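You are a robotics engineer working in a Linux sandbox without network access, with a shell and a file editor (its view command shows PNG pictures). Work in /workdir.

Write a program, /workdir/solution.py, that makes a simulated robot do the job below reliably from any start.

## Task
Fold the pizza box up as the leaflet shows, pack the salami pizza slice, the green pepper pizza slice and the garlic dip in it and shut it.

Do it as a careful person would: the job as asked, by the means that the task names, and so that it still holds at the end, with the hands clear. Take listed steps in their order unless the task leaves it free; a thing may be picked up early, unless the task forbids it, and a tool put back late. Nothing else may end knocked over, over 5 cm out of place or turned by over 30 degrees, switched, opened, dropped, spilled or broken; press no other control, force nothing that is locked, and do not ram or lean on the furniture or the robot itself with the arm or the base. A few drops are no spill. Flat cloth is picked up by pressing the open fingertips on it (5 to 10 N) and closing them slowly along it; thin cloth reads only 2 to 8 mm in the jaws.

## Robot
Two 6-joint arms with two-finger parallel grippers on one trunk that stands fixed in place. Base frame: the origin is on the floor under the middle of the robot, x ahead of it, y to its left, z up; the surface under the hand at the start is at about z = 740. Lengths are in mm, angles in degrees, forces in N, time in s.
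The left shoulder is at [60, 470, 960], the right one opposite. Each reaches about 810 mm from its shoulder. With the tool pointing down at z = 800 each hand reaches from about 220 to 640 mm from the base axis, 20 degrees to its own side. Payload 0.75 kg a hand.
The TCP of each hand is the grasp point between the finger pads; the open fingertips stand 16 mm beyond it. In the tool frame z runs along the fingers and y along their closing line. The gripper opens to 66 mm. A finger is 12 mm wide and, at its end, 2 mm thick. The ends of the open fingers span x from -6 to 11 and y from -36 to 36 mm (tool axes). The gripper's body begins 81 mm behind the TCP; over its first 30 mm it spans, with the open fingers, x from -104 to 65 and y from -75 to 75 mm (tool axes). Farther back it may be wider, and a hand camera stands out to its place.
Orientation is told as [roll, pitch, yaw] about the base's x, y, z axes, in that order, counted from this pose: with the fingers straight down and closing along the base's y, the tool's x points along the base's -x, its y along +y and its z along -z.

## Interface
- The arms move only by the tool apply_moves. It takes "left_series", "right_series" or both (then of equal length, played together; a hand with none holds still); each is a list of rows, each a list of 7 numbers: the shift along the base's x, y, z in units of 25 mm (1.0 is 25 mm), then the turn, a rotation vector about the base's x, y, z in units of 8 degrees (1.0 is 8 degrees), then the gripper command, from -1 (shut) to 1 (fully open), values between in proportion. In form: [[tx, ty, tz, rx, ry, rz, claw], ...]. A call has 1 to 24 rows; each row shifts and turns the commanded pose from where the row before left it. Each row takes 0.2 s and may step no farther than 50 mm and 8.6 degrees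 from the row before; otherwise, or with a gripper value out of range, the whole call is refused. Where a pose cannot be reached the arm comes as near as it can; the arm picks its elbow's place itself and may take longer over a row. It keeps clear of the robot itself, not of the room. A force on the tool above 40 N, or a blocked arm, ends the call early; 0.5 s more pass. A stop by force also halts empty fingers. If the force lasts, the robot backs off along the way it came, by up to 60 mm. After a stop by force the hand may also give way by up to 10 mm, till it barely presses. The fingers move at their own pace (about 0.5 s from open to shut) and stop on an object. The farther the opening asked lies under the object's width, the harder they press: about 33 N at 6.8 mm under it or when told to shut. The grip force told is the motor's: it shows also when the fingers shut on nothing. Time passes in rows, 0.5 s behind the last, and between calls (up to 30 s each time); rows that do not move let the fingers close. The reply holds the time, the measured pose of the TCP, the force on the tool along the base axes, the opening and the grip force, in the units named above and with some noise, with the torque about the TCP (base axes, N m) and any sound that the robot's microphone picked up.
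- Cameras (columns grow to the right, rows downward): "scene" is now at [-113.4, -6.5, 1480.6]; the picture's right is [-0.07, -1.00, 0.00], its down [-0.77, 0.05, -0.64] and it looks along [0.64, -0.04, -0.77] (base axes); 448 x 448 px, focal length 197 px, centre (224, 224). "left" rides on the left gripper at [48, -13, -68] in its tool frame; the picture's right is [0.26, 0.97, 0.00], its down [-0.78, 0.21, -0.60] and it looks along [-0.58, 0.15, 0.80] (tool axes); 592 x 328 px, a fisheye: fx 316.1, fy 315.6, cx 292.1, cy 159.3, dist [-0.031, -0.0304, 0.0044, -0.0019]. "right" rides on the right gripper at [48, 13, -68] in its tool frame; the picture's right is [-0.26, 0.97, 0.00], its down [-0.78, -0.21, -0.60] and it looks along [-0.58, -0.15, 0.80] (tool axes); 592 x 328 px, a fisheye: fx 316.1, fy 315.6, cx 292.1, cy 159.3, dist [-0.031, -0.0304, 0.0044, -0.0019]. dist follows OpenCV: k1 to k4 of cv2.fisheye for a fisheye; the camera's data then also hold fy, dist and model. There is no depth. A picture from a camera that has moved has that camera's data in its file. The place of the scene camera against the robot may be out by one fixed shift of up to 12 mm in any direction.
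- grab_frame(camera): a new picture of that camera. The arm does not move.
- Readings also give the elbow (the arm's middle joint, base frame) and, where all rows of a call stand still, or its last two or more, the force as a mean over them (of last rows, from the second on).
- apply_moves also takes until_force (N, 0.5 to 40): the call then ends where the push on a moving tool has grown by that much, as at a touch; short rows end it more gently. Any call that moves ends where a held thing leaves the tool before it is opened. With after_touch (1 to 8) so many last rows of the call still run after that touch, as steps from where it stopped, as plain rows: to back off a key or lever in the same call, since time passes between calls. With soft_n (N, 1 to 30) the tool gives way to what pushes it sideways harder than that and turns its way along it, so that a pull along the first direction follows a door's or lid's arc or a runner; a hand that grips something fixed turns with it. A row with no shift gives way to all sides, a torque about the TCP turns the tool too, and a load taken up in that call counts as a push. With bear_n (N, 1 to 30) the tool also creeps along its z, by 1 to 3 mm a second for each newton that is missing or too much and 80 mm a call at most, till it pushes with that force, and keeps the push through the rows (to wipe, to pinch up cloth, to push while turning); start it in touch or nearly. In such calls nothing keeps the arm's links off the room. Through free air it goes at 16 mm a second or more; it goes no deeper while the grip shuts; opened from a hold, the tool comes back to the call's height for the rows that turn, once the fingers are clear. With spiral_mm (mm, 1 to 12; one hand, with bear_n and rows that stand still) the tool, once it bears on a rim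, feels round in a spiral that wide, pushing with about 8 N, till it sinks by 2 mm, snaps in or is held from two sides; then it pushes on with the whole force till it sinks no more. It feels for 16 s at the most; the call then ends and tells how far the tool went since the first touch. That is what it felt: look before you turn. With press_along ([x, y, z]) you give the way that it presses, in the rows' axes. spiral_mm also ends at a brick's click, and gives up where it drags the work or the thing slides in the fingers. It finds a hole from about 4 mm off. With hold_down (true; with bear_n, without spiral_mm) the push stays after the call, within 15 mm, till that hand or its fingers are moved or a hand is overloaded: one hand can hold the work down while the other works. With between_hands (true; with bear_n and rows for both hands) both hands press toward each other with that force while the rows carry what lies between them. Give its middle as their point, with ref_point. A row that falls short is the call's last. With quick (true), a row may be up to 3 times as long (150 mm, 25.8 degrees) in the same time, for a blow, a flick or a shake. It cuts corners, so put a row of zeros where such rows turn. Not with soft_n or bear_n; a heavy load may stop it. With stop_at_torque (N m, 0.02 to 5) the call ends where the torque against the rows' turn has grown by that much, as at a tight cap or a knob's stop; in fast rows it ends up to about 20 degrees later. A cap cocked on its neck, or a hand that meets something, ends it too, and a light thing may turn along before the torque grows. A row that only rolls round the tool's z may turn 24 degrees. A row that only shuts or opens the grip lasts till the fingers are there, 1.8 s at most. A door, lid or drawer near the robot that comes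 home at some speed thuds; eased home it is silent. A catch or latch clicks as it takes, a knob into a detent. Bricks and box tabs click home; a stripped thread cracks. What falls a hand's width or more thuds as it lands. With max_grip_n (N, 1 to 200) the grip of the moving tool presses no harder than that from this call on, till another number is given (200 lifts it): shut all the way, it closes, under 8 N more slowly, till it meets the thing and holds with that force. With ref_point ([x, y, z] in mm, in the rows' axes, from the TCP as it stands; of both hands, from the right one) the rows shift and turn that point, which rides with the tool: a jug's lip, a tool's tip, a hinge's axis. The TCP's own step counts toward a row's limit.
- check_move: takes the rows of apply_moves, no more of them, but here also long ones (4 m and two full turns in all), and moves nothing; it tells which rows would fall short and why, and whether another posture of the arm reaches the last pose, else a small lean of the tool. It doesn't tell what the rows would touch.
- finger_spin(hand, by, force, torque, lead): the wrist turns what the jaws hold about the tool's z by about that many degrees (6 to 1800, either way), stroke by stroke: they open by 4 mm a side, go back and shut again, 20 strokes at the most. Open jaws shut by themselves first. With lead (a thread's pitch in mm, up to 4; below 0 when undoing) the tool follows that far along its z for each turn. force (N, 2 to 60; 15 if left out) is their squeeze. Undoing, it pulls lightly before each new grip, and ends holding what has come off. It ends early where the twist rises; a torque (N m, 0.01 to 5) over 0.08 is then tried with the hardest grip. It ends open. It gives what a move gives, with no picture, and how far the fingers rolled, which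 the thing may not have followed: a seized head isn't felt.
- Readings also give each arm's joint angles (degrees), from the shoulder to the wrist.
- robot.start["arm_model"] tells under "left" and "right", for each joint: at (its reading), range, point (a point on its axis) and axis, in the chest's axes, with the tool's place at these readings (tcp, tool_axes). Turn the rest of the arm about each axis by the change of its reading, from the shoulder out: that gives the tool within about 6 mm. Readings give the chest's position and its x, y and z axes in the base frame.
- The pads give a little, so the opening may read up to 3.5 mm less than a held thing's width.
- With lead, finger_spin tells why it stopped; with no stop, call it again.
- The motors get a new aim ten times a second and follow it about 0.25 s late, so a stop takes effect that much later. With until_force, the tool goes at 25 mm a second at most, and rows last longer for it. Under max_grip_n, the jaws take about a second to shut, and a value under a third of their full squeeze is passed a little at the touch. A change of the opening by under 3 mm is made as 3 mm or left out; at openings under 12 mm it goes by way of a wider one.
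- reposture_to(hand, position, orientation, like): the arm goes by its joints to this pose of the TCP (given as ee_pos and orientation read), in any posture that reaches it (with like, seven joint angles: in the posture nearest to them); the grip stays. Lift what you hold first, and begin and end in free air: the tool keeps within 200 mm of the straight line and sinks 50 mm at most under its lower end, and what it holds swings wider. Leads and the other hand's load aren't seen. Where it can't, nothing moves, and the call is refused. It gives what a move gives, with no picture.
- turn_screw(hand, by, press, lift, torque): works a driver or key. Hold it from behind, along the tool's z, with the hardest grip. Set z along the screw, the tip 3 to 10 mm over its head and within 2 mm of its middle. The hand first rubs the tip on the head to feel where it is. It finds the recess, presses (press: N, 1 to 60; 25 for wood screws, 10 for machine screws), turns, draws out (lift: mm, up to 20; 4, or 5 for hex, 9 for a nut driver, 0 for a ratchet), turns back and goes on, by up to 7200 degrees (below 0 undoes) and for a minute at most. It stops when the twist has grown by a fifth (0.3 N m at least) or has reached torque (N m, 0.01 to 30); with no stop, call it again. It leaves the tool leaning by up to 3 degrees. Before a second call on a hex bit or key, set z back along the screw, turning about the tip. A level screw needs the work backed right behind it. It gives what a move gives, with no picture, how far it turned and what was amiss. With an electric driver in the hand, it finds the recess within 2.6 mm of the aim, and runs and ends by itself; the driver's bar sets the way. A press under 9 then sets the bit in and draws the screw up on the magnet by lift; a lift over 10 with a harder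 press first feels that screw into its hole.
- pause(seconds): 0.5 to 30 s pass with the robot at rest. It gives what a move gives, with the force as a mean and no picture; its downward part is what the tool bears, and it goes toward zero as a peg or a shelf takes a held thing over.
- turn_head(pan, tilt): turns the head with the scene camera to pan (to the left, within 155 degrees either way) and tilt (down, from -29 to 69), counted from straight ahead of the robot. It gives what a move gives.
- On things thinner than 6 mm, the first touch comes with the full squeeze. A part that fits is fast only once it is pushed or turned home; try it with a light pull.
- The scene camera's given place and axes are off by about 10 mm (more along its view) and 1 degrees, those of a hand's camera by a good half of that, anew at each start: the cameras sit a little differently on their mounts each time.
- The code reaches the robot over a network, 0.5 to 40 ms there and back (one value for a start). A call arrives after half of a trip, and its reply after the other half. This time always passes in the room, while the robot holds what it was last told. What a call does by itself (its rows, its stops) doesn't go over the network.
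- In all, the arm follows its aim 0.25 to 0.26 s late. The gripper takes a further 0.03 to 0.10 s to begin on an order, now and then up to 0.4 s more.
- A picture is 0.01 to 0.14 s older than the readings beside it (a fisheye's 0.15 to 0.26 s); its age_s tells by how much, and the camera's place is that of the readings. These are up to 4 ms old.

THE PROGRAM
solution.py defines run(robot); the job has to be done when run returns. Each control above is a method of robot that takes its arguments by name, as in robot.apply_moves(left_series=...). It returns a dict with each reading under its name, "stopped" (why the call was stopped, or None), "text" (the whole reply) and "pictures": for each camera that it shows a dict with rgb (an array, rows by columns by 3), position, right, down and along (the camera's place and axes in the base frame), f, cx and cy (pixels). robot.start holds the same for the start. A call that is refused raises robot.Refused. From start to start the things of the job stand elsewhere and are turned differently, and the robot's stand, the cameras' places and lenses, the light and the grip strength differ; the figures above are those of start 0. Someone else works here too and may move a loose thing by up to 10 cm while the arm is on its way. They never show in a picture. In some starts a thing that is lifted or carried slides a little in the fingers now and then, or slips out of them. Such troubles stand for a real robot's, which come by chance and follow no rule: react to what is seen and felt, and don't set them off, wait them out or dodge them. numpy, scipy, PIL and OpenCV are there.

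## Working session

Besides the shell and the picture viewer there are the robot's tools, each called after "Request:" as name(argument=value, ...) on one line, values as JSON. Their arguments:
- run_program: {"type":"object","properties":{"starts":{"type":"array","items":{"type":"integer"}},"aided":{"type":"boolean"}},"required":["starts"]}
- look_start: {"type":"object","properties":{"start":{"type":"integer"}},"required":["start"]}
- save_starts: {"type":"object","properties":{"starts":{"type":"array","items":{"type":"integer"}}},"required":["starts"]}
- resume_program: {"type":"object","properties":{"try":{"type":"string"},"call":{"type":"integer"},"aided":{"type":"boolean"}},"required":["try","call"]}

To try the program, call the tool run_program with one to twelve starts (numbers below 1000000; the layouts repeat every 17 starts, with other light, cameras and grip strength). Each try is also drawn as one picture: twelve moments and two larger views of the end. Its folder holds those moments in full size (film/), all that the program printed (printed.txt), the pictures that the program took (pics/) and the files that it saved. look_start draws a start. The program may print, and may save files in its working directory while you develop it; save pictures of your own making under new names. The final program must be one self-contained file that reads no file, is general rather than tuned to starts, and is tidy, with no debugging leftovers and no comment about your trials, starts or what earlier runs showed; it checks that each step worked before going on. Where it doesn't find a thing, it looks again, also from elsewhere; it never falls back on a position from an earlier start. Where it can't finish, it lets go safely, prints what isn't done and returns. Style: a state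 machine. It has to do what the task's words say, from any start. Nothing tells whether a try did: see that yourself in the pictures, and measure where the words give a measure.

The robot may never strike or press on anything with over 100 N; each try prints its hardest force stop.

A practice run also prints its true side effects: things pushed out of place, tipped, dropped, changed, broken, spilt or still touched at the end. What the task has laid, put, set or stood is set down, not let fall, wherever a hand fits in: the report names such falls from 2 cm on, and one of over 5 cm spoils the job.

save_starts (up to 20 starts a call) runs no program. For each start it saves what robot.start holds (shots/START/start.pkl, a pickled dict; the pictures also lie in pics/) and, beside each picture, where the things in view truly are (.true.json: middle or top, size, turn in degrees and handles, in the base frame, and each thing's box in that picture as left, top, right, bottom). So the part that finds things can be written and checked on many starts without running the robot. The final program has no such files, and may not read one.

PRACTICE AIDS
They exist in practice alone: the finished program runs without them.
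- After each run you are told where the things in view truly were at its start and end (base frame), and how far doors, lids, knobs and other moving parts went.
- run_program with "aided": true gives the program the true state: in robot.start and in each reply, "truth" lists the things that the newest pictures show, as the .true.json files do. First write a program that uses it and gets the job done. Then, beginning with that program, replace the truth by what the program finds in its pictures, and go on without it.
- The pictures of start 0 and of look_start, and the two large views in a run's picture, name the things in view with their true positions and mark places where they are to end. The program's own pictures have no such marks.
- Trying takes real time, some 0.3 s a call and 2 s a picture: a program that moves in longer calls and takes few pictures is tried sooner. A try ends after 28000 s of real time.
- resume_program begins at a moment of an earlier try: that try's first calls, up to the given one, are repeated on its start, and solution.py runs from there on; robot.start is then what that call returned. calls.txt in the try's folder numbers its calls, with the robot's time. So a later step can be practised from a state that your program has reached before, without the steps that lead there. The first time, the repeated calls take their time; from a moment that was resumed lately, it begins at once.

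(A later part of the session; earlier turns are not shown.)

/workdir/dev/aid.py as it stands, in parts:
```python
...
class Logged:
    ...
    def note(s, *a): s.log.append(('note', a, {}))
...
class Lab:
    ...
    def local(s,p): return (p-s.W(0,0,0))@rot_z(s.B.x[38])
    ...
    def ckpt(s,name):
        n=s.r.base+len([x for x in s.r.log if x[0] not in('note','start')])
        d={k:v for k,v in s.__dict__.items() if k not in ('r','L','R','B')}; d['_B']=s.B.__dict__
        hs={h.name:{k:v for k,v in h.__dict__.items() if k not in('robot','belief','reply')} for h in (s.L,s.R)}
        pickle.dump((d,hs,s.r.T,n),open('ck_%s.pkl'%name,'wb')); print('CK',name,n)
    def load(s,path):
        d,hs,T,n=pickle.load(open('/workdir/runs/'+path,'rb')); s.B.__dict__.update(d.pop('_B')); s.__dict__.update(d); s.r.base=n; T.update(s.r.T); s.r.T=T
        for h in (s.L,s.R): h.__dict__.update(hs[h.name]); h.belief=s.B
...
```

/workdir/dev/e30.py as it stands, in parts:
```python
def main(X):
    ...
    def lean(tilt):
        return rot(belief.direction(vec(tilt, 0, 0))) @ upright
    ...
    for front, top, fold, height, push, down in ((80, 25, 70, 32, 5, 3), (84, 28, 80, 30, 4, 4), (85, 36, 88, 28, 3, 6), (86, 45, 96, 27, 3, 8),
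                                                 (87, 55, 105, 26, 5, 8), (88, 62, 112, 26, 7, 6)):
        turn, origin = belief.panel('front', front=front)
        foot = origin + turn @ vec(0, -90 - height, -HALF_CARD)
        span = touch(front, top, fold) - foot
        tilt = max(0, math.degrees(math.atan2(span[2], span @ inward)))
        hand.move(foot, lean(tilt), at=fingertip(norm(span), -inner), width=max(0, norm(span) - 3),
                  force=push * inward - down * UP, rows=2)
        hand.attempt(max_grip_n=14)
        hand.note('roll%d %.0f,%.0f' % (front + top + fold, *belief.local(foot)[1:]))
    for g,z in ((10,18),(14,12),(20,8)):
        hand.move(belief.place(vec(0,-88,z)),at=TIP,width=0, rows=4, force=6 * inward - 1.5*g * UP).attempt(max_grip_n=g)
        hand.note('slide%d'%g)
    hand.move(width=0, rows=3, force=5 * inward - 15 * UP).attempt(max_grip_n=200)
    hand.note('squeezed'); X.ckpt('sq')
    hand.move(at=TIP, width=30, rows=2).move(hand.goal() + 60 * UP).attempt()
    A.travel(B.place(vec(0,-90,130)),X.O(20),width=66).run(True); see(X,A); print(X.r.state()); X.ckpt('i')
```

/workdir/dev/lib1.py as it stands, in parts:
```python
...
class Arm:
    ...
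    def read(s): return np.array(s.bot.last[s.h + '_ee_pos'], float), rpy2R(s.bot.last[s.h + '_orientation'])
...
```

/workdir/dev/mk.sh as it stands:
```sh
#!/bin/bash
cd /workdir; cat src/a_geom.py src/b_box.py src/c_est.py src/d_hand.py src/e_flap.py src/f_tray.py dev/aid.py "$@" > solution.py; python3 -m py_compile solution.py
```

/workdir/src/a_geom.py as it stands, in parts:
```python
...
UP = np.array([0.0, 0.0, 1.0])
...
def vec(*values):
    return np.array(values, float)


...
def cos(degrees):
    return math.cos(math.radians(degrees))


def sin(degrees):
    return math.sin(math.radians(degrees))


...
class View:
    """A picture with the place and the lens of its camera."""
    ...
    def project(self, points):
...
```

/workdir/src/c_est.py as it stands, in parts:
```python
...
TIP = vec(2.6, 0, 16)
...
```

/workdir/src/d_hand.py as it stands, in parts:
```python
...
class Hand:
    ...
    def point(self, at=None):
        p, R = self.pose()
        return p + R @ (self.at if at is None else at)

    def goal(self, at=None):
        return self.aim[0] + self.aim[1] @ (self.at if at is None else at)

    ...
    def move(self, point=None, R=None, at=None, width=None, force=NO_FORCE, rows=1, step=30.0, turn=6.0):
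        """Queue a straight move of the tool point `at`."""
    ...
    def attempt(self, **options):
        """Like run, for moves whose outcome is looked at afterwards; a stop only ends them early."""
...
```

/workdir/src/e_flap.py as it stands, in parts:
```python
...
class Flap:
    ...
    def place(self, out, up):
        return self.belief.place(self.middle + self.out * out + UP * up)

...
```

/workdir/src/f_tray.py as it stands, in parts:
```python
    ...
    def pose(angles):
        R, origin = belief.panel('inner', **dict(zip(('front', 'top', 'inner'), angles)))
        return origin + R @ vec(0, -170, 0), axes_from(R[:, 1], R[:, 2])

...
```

Request:
resume_program(try="035_start15", call=289, aided=true)

```text
start 15: the program ran to its end; ended at 546 s after 18 calls; force stops 2, the hardest at 40 N; side effects: pz box flap is still touched; picture: runs/037_start15/film.png
truly, at the start (base frame, mm): pizza box middle [409.0, -217.0, 741.0], turned -8.0 degrees; salami pizza slice middle [542.0, 241.0, 761.0], turned -90.0 degrees; pizza box inside top [409.0, -216.0, 743.0], turned -8.0 degrees; green pepper pizza slice middle [455.0, 239.0, 761.0], turned 90.0 degrees; garlic dip middle [360.0, 240.0, 764.0], turned -90.0 degrees; pizza serving board middle [450.0, 240.0, 746.0], turned -90.0 degrees; pizza box left back ear middle [316.0, -86.0, 741.0], turned to 0.0 degrees (shut 90.0, open 0.0); pizza box lid flap middle [458.0, 113.0, 741.0], turned to 0.0 degrees (shut 90.0, open 0.0); pizza box left lid wing middle [343.0, 26.0, 741.0], turned to 0.0 degrees (shut 90.0, open 0.0); pizza box left side middle [299.0, -201.0, 741.0], turned to 0.0 degrees (shut 90.0, open 0.0); pizza box back wall middle [426.0, -102.0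, 741.0], turned to -0.0 degrees (shut 90.0, open 0.0); pizza box lid middle [442.0, 8.0, 741.0], turned to 0.0 degrees (shut 90.0, open 0.0); pizza box right lid wing middle [543.0, -4.0, 741.0], turned to 0.0 degrees (shut 90.0, open 0.0); pizza box left front ear middle [282.0, -317.0, 741.0], turned to -0.0 degrees (shut 90.0, open 0.0); pizza box right back ear middle [536.0, -119.0, 741.0], turned to 0.0 degrees (shut 90.0, open 0.0); pizza box front wall middle [392.0, -332.0, 741.0], turned to -0.0 degrees (shut 90.0, open 0.0)
truly, at the end (base frame, mm): pizza box middle [401.0, -300.0, 742.0], turned -10.0 degrees; pizza box inside top [401.0, -298.0, 743.0], turned -10.0 degrees; green pepper pizza slice middle [455.0, 239.0, 761.0], turned 90.0 degrees; garlic dip middle [360.0, 240.0, 764.0], turned -90.0 degrees; pizza box lid flap middle [460.0, 29.0, 742.0], turned to 0.3 degrees (shut 90.0, open 0.0); pizza box lid middle [441.0, -76.0, 742.0], turned to -0.0 degrees (shut 90.0, open 0.0); pizza box inner wall middle [383.0, -399.0, 796.0], turned to 74.6 degrees (shut 90.0, open 0.0); pizza box wall top middle [380.0, -420.0, 784.0], turned to 30.3 degrees (shut 90.0, open 0.0); pizza box front wall middle [382.0, -405.0, 761.0], turned to 51.7 degrees (shut 90.0, open 0.0); pizza box left lid wing middle [342.0, -55.0, 742.0], turned to 0.1 degrees (shut 90.0, open 0.0); pizza box left front ear middle [328.0, -379.0, 767.0], turned to 85.5 degrees (shut 90.0, open 0.0); pizza box right front ear middle [444.0, -400.0, 769.0], turned to 83.4 degrees (shut 90.0, open 0.0); pizza box right lid wing middle [541.0, -90.0, 742.0], turned to 0.1 degrees (shut 90.0, open 0.0); pizza box left side middle [315.0, -284.0, 766.0], turned to 87.6 degrees (shut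 90.0, open 0.0); pizza box right side middle [488.0, -315.0, 766.0], turned to 84.9 degrees (shut 90.0, open 0.0); pizza box back wall middle [421.0, -185.0, 742.0], turned to 0.0 degrees (shut 90.0, open 0.0)
truly, parts that move: pizza box left back ear turns from 90 (shut) to 0 (open) degrees: 0 at the start, 0 to 80.4 on the way, 80.2 at the end; pizza box lid flap turns from 90 (shut) to 0 (open) degrees: 0 at the start, 0 to 7.1 on the way, 0.3 at the end; pizza box left lid wing turns from 90 (shut) to 0 (open) degrees: 0 at the start, 0 to 0.1 on the way, 0.1 at the end; pizza box left side turns from 90 (shut) to 0 (open) degrees: 0 at the start, 0 to 87.9 on the way, 87.6 at the end; pizza box back wall turns from 90 (shut) to 0 (open) degrees: -0 at the start, -0.6 to 3.4 on the way, 0 at the end; pizza box lid turns from 90 (shut) to 0 (open) degrees: 0 at the start, -0.1 to 3 on the way, -0 at the end; pizza box right lid wing turns from 90 (shut) to 0 (open) degrees: 0 at the start, 0 to 0.1 on the way, 0.1 at the end; pizza box left front ear turns from 90 (shut) to 0 (open) degrees: -0 at the start, -0 to 90.8 on the way, 85.5 at the end
roll175 -98,31 p-2,-96,32 F3,-3,-3 w42/0 399,-297,742 y-11 t0 fr=84 to=28 in=75 si+=83 fe+=88 si-=86 fe-=89 be-=80
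roll192 -96,30 p-2,-93,29 F-2,-3,-2 w38/1 399,-296,742 y-11 t0 fr=88 to=28 in=79 si+=83 fe+=89 si-=86 fe-=89 be-=80
roll209 -95,28 p-2,-93,29 F-1,-2,-0 w32/1 399,-296,741 y-11 t0 fr=89 to=32 in=92 si+=83 fe+=91 si-=86 fe-=90 be-=80
roll227 -95,27 p-2,-91,30 F-6,-4,17 w27/8 399,-296,741 y-11 t0 fr=90 to=32 in=102 si+=84 fe+=92 be+=80 si-=86 fe-=91
roll247 -94,26 p-1,-88,29 F-5,-4,16 w24/10 399,-296,741 y-11 t0 fr=90 to=37 in=108 si+=85 fe+=91 be+=80 si-=86 fe-=91
roll262 -94,26 p-1,-86,28 F4,-2,4 w21/11 399,-295,742 y-11 t0 fr=90 to=40 in=112 si+=86 fe+=91 be+=80 si-=86 fe-=91
slide10 p-4,-84,13 F2,-0,6 w12/8 398,-295,741 y-11 t0 fr=90 to=52 in=122 si+=87 fe+=90 si-=87 fe-=90 be-=80
slide14 p-4,-86,9 F1,-3,15 w9/12 398,-295,742 y-11 t0 fr=90 to=59 in=121 si+=88 fe+=90 si-=88 fe-=90 be-=80
slide20 p-4,-86,6 F-0,-2,27 w9/19 398,-295,742 y-11 t0 fr=90 to=60 in=119 si+=88 fe+=90 si-=88 fe-=90 be-=80
squeezed p-4,-85,6 F-3,-4,-0 w8/33 399,-295,742 y-11 t0 fr=90 to=60 in=119 si+=88 fe+=90 si-=88 fe-=90 be-=80
CK sq 303
401,-300,742 y-10 t0 fr=52 to=30 in=75 si+=85 fe+=83 si-=88 fe-=86
CK i 307
```

```bash
cd /workdir; python3 - <<'EOF'
s=open('dev/e30.py').read()
a=s.index("    for g,z in"); b=s.index("    hand.move(at=TIP, width=30")
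s=s[:a]+'''    hand.move(belief.place(vec(0,-88,27)),at=TIP,width=0, rows=4, force=6 * inward - 8 * UP).attempt(max_grip_n=200)
    hand.move(force=hand.force,rows=2).attempt()
    hand.note('squeezed'); X.ckpt('sq')
    corner=belief.place(vec(0,-93,51)); p,R=hand.pose(); at=(corner-p)@R; at[0]=2.6; at[1]=-inner*4.5; c0=hand.point(at)
    for g in (6,12,18,24,30):
        w=9*cos(g)+24*sin(g); at[1]=-inner*w/2
        hand.move(c0,lean(-g),at=at.copy(),width=0,force=2*inward-20*UP,rows=2).attempt()
        hand.note('pry%d'%g)
'''+s[b:].replace("hand.move(at=TIP, width=30, rows=2).move(hand.goal() + 60 * UP)","hand.move(at=TIP, width=45, rows=3).move(R=lean(0)).move(hand.goal() + 60 * UP)")
s=s.replace("        hand.attempt(max_grip_n=14)\n        hand.note('roll%d %.0f,%.0f' % (front + top + fold, *belief.local(foot)[1:]))\n","    hand.attempt(max_grip_n=200); hand.note('rolled')\n")
open('dev/e31.py','w').write(s)
EOF
dev/mk.sh dev/e31.py
```

```text
(no output)
```

Request:
resume_program(try="035_start15", call=289, aided=true)

```text
start 15: the program ran to its end; ended at 546 s after 16 calls; force stops 0; side effects: pz box lid is still touched; picture: runs/038_start15/film.png
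truly, at the start (base frame, mm): pizza box middle [409.0, -217.0, 741.0], turned -8.0 degrees; salami pizza slice middle [542.0, 241.0, 761.0], turned -90.0 degrees; pizza box inside top [409.0, -216.0, 743.0], turned -8.0 degrees; green pepper pizza slice middle [455.0, 239.0, 761.0], turned 90.0 degrees; garlic dip middle [360.0, 240.0, 764.0], turned -90.0 degrees; pizza serving board middle [450.0, 240.0, 746.0], turned -90.0 degrees; pizza box left back ear middle [316.0, -86.0, 741.0], turned to 0.0 degrees (shut 90.0, open 0.0); pizza box lid flap middle [458.0, 113.0, 741.0], turned to 0.0 degrees (shut 90.0, open 0.0); pizza box left lid wing middle [343.0, 26.0, 741.0], turned to 0.0 degrees (shut 90.0, open 0.0); pizza box left side middle [299.0, -201.0, 741.0], turned to 0.0 degrees (shut 90.0, open 0.0); pizza box back wall middle [426.0, -102.0, 741.0], turned to -0.0 degrees (shut 90.0, open 0.0); pizza box lid middle [442.0, 8.0, 741.0], turned to 0.0 degrees (shut 90.0, open 0.0); pizza box right lid wing middle [543.0, -4.0, 741.0], turned to 0.0 degrees (shut 90.0, open 0.0); pizza box left front ear middle [282.0, -317.0, 741.0], turned to -0.0 degrees (shut 90.0, open 0.0); pizza box right back ear middle [536.0, -119.0, 741.0], turned to 0.0 degrees (shut 90.0, open 0.0); pizza box front wall middle [392.0, -332.0, 741.0], turned to -0.0 degrees (shut 90.0, open 0.0)
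truly, at the end (base frame, mm): pizza box middle [400.0, -294.0, 742.0], turned -10.0 degrees; pizza box inside top [400.0, -292.0, 743.0], turned -10.0 degrees; green pepper pizza slice middle [455.0, 239.0, 761.0], turned 90.0 degrees; garlic dip middle [360.0, 240.0, 764.0], turned -90.0 degrees; pizza box lid flap middle [457.0, 35.0, 742.0], turned to 0.5 degrees (shut 90.0, open 0.0); pizza box lid middle [439.0, -70.0, 741.0], turned to 0.0 degrees (shut 90.0, open 0.0); pizza box inner wall middle [383.0, -392.0, 795.0], turned to 74.6 degrees (shut 90.0, open 0.0); pizza box wall top middle [379.0, -414.0, 784.0], turned to 32.6 degrees (shut 90.0, open 0.0); pizza box front wall middle [382.0, -399.0, 761.0], turned to 51.8 degrees (shut 90.0, open 0.0); pizza box left lid wing middle [340.0, -49.0, 742.0], turned to 0.1 degrees (shut 90.0, open 0.0); pizza box right front ear middle [443.0, -394.0, 769.0], turned to 83.4 degrees (shut 90.0, open 0.0); pizza box left front ear middle [327.0, -373.0, 767.0], turned to 85.5 degrees (shut 90.0, open 0.0); pizza box right lid wing middle [539.0, -84.0, 742.0], turned to 0.1 degrees (shut 90.0, open 0.0); pizza box left side middle [314.0, -279.0, 766.0], turned to 87.6 degrees (shut 90.0, open 0.0); pizza box right side middle [487.0, -309.0, 766.0], turned to 84.9 degrees (shut 90.0, open 0.0); pizza box back wall middle [420.0, -179.0, 742.0], turned to -0.0 degrees (shut 90.0, open 0.0)
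truly, parts that move: pizza box left back ear turns from 90 (shut) to 0 (open) degrees: 0 at the start, 0 to 80.2 on the way, 80.1 at the end; pizza box lid flap turns from 90 (shut) to 0 (open) degrees: 0 at the start, 0 to 0.6 on the way, 0.5 at the end; pizza box left lid wing turns from 90 (shut) to 0 (open) degrees: 0 at the start, 0 to 0.1 on the way, 0.1 at the end; pizza box left side turns from 90 (shut) to 0 (open) degrees: 0 at the start, 0 to 87.8 on the way, 87.6 at the end; pizza box back wall turns from 90 (shut) to 0 (open) degrees: -0 at the start, -0 to -0 on the way, -0 at the end; pizza box lid turns from 90 (shut) to 0 (open) degrees: 0 at the start, 0 to 0 on the way, 0 at the end; pizza box right lid wing turns from 90 (shut) to 0 (open) degrees: 0 at the start, 0 to 0.1 on the way, 0.1 at the end; pizza box left front ear turns from 90 (shut) to 0 (open) degrees: -0 at the start, -0 to 90 on the way, 85.5 at the end
rolled p-1,-84,32 F1,-1,6 w20/25 401,-292,741 y-10 t0 fr=89 to=38 in=111 si+=85 fe+=90 si-=86 fe-=90 be-=80
squeezed p-1,-80,32 F0,-0,4 w8/29 400,-290,742 y-10 t0 fr=91 to=55 in=123 si+=88 fe+=90 si-=88 fe-=90 be-=80
CK sq 296
pry6 p-1,-84,51 F-2,-4,19 w8/31 400,-290,741 y-10 t0 fr=91 to=58 in=121 si+=88 fe+=90 si-=88 fe-=90 be-=80
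pry12 p-1,-84,51 F-3,-4,20 w10/33 400,-290,741 y-10 t0 fr=90 to=60 in=120 si+=88 fe+=90 si-=88 fe-=90 be-=80
pry18 p-1,-84,51 F-4,-6,20 w12/33 400,-290,741 y-10 t0 fr=90 to=60 in=120 si+=88 fe+=90 be+=80 si-=88 fe-=90
pry24 p-0,-84,51 F-3,-4,20 w14/33 400,-290,741 y-10 t0 fr=90 to=60 in=120 si+=88 fe+=90 be+=80 si-=88 fe-=90
pry30 p-1,-83,51 F-3,-5,17 w17/33 400,-290,741 y-10 t0 fr=90 to=60 in=120 si+=88 fe+=90 be+=80 si-=88 fe-=90
400,-294,742 y-10 t0 fr=52 to=33 in=75 si+=85 fe+=83 si-=88 fe-=86
CK i 305
```

```bash
cd /workdir; python3 - <<'EOF'
import pickle,numpy as np,cv2
exec(open('src/a_geom.py').read())
for n in (0,2,15):
    s=pickle.load(open('shots/%d/start.pkl'%n,'rb'))
    v=View(s['pictures']['scene'])
    im=cv2.resize(v.rgb,None,fx=1.5,fy=1.5)
    if n==2:
        for z,c in ((740,(255,0,0)),(820,(255,255,0)),(900,(0,255,255))):
            for h in (1,-1):
                p=v.project(vec(60,470*h,z))*1.5; cv2.circle(im,tuple(int(a) for a in p),3,c,-1)
            for x in (100,):
                a,b=[v.project(vec(x,y,z))*1.5 for y in (-200,200)]
                cv2.line(im,tuple(int(q) for q in a),tuple(int(q) for q in b),c,1)
        cv2.imwrite('/tmp/a.png',im[250:,:,::-1])
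    print(n,s.get('chest position'),v.place)
print(s['text'][-600:])
EOF
```

```text
0 [0.0, 0.1, 960.0] [-113.4   -6.5 1480.6]
2 [0.0, 0.0, 960.1] [-140.8   -6.1 1455.5]
15 [0.0, -0.0, 960.2] [-107.3   -8.4 1489.2]
e: [-1.1, -0.2, 0.5]
left_moment: [0.02, 0.0, 0.05]
left_opening: 66.1
left_finger_force: 0.0
left_joint angles: [41.5, 11.4, 0.0, 83.7, 0.0, 86.1, 41.3]
left_elbow: [147.9, 392.0, 1241.9]
right_ee_pos: [280.8, -63.9, 1030.4]
right_orientation: [-1.2, 0.7, 0.4]
right_wrist_force: [-0.2, -0.1, 0.9]
right_moment: [0.03, 0.0, 0.03]
right_opening: 66.1
right_finger_force: 0.2
right_joint angles: [61.4, 21.9, 0.0, 65.4, 0.1, 94.1, 61.0]
right_elbow: [140.0, -323.1, 1216.0]
chest position: [0.0, -0.0, 960.2]
chest axes: [[1.0, 0.0, 0.0], [0.0, 1.0, 0.0], [0.0, 0.0, 1.0]]
head pan, tilt: [-4.8, 45.4]
```

View /tmp/a.png

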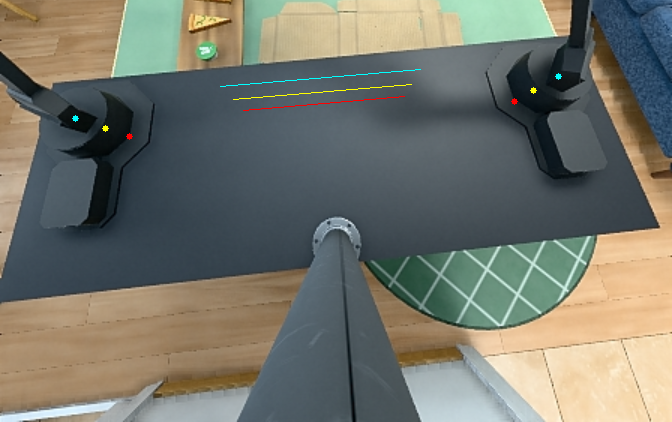

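```bash
cd /workdir; ls; wc -l src/*.py dev/aid.py; cat src/a_geom.py src/b_box.py
```

```text
__pycache__
dev
pics
runs
shots
solution.py
src
start0
  159 src/a_geom.py
   80 src/b_box.py
  244 src/c_est.py
  161 src/d_hand.py
  201 src/e_flap.py
  111 src/f_tray.py
   99 dev/aid.py
 1055 total
import math

import cv2
import numpy as np
from scipy.ndimage import map_coordinates
from scipy.optimize import least_squares

# ---------------------------------------------------------------- geometry

TABLE = 740.0
UP = np.array([0.0, 0.0, 1.0])
DOWNWARD = np.diag([-1.0, 1.0, -1.0])


def vec(*values):
    return np.array(values, float)


def norm(v):
    return float(np.linalg.norm(v))


def unit(v):
    return v / (np.linalg.norm(v, axis=-1, keepdims=True) + 1e-12)


def cos(degrees):
    return math.cos(math.radians(degrees))


def sin(degrees):
    return math.sin(math.radians(degrees))


def wrap(degrees):
    return (degrees + 180.0) % 360.0 - 180.0


def rot(v):
    """Rotation matrix of a rotation vector in degrees."""
    return cv2.Rodrigues(np.radians(np.asarray(v, float)))[0]


def rotvec(R):
    return np.degrees(cv2.Rodrigues(np.ascontiguousarray(R))[0].ravel())


def rot_z(a):
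    c, s = cos(a), sin(a)
    return np.array([[c, -s, 0], [s, c, 0], [0, 0, 1.0]])


def rot_y(a):
    c, s = cos(a), sin(a)
    return np.array([[c, 0, s], [0, 1.0, 0], [-s, 0, c]])


def from_rpy(o):
    return rot_z(o[2]) @ rot_y(o[1]) @ rot([o[0], 0, 0]) @ DOWNWARD


class View:
    """A picture with the place and the lens of its camera."""

    def __init__(self, pic):
        self.rgb = pic['rgb']
        self.height, self.width = self.rgb.shape[:2]
        self.focal = vec(pic['f'], pic.get('fy', pic['f']))
        self.centre = vec(pic['cx'], pic['cy'])
        self.dist = pic['dist'] if pic.get('model') == 'fisheye' else None
        self.place = np.array(pic['position'], float)
        self.axes = np.array([pic['right'], pic['down'], pic['along']], float)
        self.colour = cv2.GaussianBlur(self.rgb.astype(np.float32), (0, 0), 0.8)
        red, green = self.colour[..., 0], self.colour[..., 1]
        self.warmth = (red - green) / (red + green + 10)
        self.light = self.colour.max(2)

    def bend(self, t):
        k, t2 = self.dist, t * t
        return t * (1 + t2 * (k[0] + t2 * (k[1] + t2 * (k[2] + t2 * k[3]))))

    def project(self, points):
        c = (np.asarray(points, float) - self.place) @ self.axes.T
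        if self.dist is None:
            scale = 1 / np.maximum(c[..., 2], 1e-3)
        else:
            r = np.hypot(c[..., 0], c[..., 1]) + 1e-9
            scale = self.bend(np.minimum(np.arctan2(r, c[..., 2]), 1.35)) / r
        return self.centre + self.focal * c[..., :2] * scale[..., None]

    def rays(self, pixels):
        xy = (np.asarray(pixels, float) - self.centre) / self.focal
        r = np.linalg.norm(xy, axis=-1, keepdims=True) + 1e-9
        if self.dist is None:
            t = np.arctan(r)
        else:
            t = r.copy()
            for _ in range(12):
                t = np.minimum(t + r - self.bend(t), 1.35)
        return np.concatenate([np.sin(t) * xy / r, np.cos(t)], -1) @ self.axes

    def on_level(self, pixels, z):
        d = self.rays(pixels)
        return self.place + d * ((z - self.place[2]) / np.minimum(d[..., 2:], -1e-3))

    def shows(self, pixels, margin=3):
        x, y = pixels[..., 0], pixels[..., 1]
        return (x > margin) & (x < self.width - margin) & (y > margin) & (y < self.height - margin)


def sample(image, pixels):
    return map_coordinates(image, [pixels[..., 1] - 0.5, pixels[..., 0] - 0.5], order=1, mode='constant')


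# ---------------------------------------------------------------- arm kinematics

SIDE = {'left': 1.0, 'right': -1.0}
JOINT_LOW = vec(-170, -100, 6, -170, -100, -170)
JOINT_HIGH = vec(170, 68, 172, 170, 122, 170)


def shoulder(hand):
    return vec(60, 470 * SIDE[hand], 960)


def links(hand, q):
    """Elbow, wrist, TCP and tool axes at six joint angles."""
    m = -SIDE[hand]
    R = rot_z(m * q[0]) @ rot_y(q[1])
    elbow = shoulder(hand) + R @ vec(60, 0, 300)
    R = R @ rot_y(q[2])
    wrist = elbow + 300 * R[:, 2]
    R = R @ rot_z(m * q[3]) @ rot_y(q[4]) @ rot_z(m * q[5])
    return elbow, wrist, wrist + 199.8 * R[:, 2], R


def forward(hand, q):
    return links(hand, q)[2:]


def inverse(hand, p, R, like=(0, 0, 90, 0, 90, 0)):
    """Joint angles for a pose of the TCP, or None beyond the arm's length."""
    m, upper, lower = -SIDE[hand], math.hypot(60, 300), 300.0
    w = p - 199.8 * R[:, 2] - shoulder(hand)
    d = norm(w)
    if not 60 < d < upper + lower:
        return None
    bend = math.acos((d * d - upper ** 2 - lower ** 2) / (2 * upper * lower))
    lean = math.atan2(math.hypot(w[0], w[1]), w[2]) - math.atan2(lower * math.sin(bend), upper + lower * math.cos(bend))
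    kink = math.atan2(60, 300)
    waist, a1, a2 = np.degrees([math.atan2(w[1], w[0]), lean - kink, bend + kink])
    M = (rot_z(waist) @ rot_y(a1 + a2)).T @ R
    a3, a4, a5 = np.degrees([math.atan2(M[1, 2], M[0, 2]), math.acos(min(1, max(-1, M[2, 2]))),
                             math.atan2(M[2, 1], -M[2, 0])])
    options = [wrap(vec(m * waist, a1, a2, m * (a3 + flip), sign * a4, m * (a5 + flip)))
               for flip, sign in ((0, 1), (180, -1))]
    return min(options, key=lambda q: abs(q[3] - like[3]) + 0.5 * abs(q[4] - like[4]))


# ---------------------------------------------------------------- the box

def rectangle(half_width, v0, v1):
    return [(-half_width, v0), (half_width, v0), (half_width, v1), (-half_width, v1)]


def blank_layout():
    """Panels of the flat blank: parent, a point of the crease, the way out from it, and the outline.

    The box frame has its origin in the middle of the base, v toward the lid and u to the far side.
    """
    panels = {'base': (None, (0, 0), (0, 0), rectangle(86.5, -91.5, 91.5)),
              'front': ('base', (0, -91.5), (0, -1), rectangle(88, -140.5, -91.5)),
              'top': ('front', (0, -140.5), (0, -1), rectangle(84, -147.5, -140.5)),
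              'inner': ('top', (0, -147.5), (0, -1), rectangle(84, -195.5, -147.5)),
              'back': ('base', (0, 91.5), (0, 1), rectangle(88, 91.5, 140.5)),
              'lid': ('back', (0, 140.5), (0, 1), rectangle(82, 140.5, 313.6)),
              'flap': ('lid', (0, 313.6), (0, 1), [(-77, 313.6), (77, 313.6), (65, 353.6), (-65, 353.6)])}
    for s, tag in ((1, '+'), (-1, '-')):
        def mirrored(points):
            return [(s * u, v) for u, v in points][::s]
        panels['side' + tag] = ('base', (s * 86.5, 0), (s, 0),
                                mirrored([(86.5, -88.3), (135.5, -88.3), (135.5, 88.3), (86.5, 88.3)]))
        panels['front ear' + tag] = ('side' + tag, (0, -88.3), (0, -1),
                                     mirrored([(90, -147.5), (124, -147.5), (134, -128), (134, -88.3), (90, -88.3)]))
        panels['back ear' + tag] = ('side' + tag, (0, 88.3), (0, 1),
                                    mirrored([(90, 88.3), (134, 88.3), (134, 125), (124, 143.5), (90, 143.5)]))
        panels['wing' + tag] = ('lid', (s * 82, 0), (s, 0),
                                mirrored([(82, 146), (100, 155), (113, 171), (122, 190), (122, 290), (82, 306)]))
    return panels


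PANELS = blank_layout()
CREASES = [name for name in PANELS if name != 'base']
HALF_CARD = 1.5


def outline_samples(spacing=6.0):
    points, normals, owners = [], [], []
    for index, (_, _, _, outline) in enumerate(PANELS.values()):
        corners = np.array(outline, float)
        for a, b in zip(corners, np.roll(corners, -1, 0)):
            along, count = unit(b - a), int(norm(b - a) / spacing)
            for k in range(count):
                points.append(np.r_[a + (b - a) * (k + 1) / (count + 1), 0])
                normals.append([along[1], -along[0], 0])
                owners.append(index)
    return np.array(points), np.array(normals), np.array(owners)


EDGE_POINTS, EDGE_NORMALS, EDGE_OWNERS = outline_samples()


def panel_frames(pose, angles):
    """Rotation and origin that carry each panel from the flat blank to where it is."""
    frames = {'base': (rot_z(pose[2]), vec(pose[0], pose[1], pose[3] + HALF_CARD))}
    for name, angle in zip(CREASES, angles):
        parent, point, out, _ = PANELS[name]
        R, origin = frames[parent]
        fold, point = rot(vec(out[1], -out[0], 0) * angle), vec(*point, 0)
        frames[name] = (R @ fold, origin + R @ (point - fold @ point))
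    return np.array([frames[n][0] for n in PANELS]), np.array([frames[n][1] for n in PANELS])


def card_depths(frames, place, rays, grow=0.0):
    """How far along each ray each panel is met; infinite where the ray misses it."""
    depths = np.full((len(PANELS), len(rays)), np.inf)
    for k, (R, origin, panel) in enumerate(zip(*frames, PANELS.values())):
        start, d = (place - origin) @ R, rays @ R
        corners = np.array(panel[3], float)
        along = unit(np.roll(corners, -1, 0) - corners)
        normals = np.c_[along[:, 1], -along[:, 0]]
        for level in (-HALF_CARD, 0, HALF_CARD):
            t = (level - start[2]) / np.where(abs(d[:, 2]) < 1e-6, 1e-6, d[:, 2])
            at = start[:2] + d[:, :2] * t[:, None]
            hit = ((at @ normals.T - (corners * normals).sum(1)).max(1) < grow) & (t > 0)
            depths[k, hit] = np.minimum(depths[k, hit], t[hit])
    return depths
```

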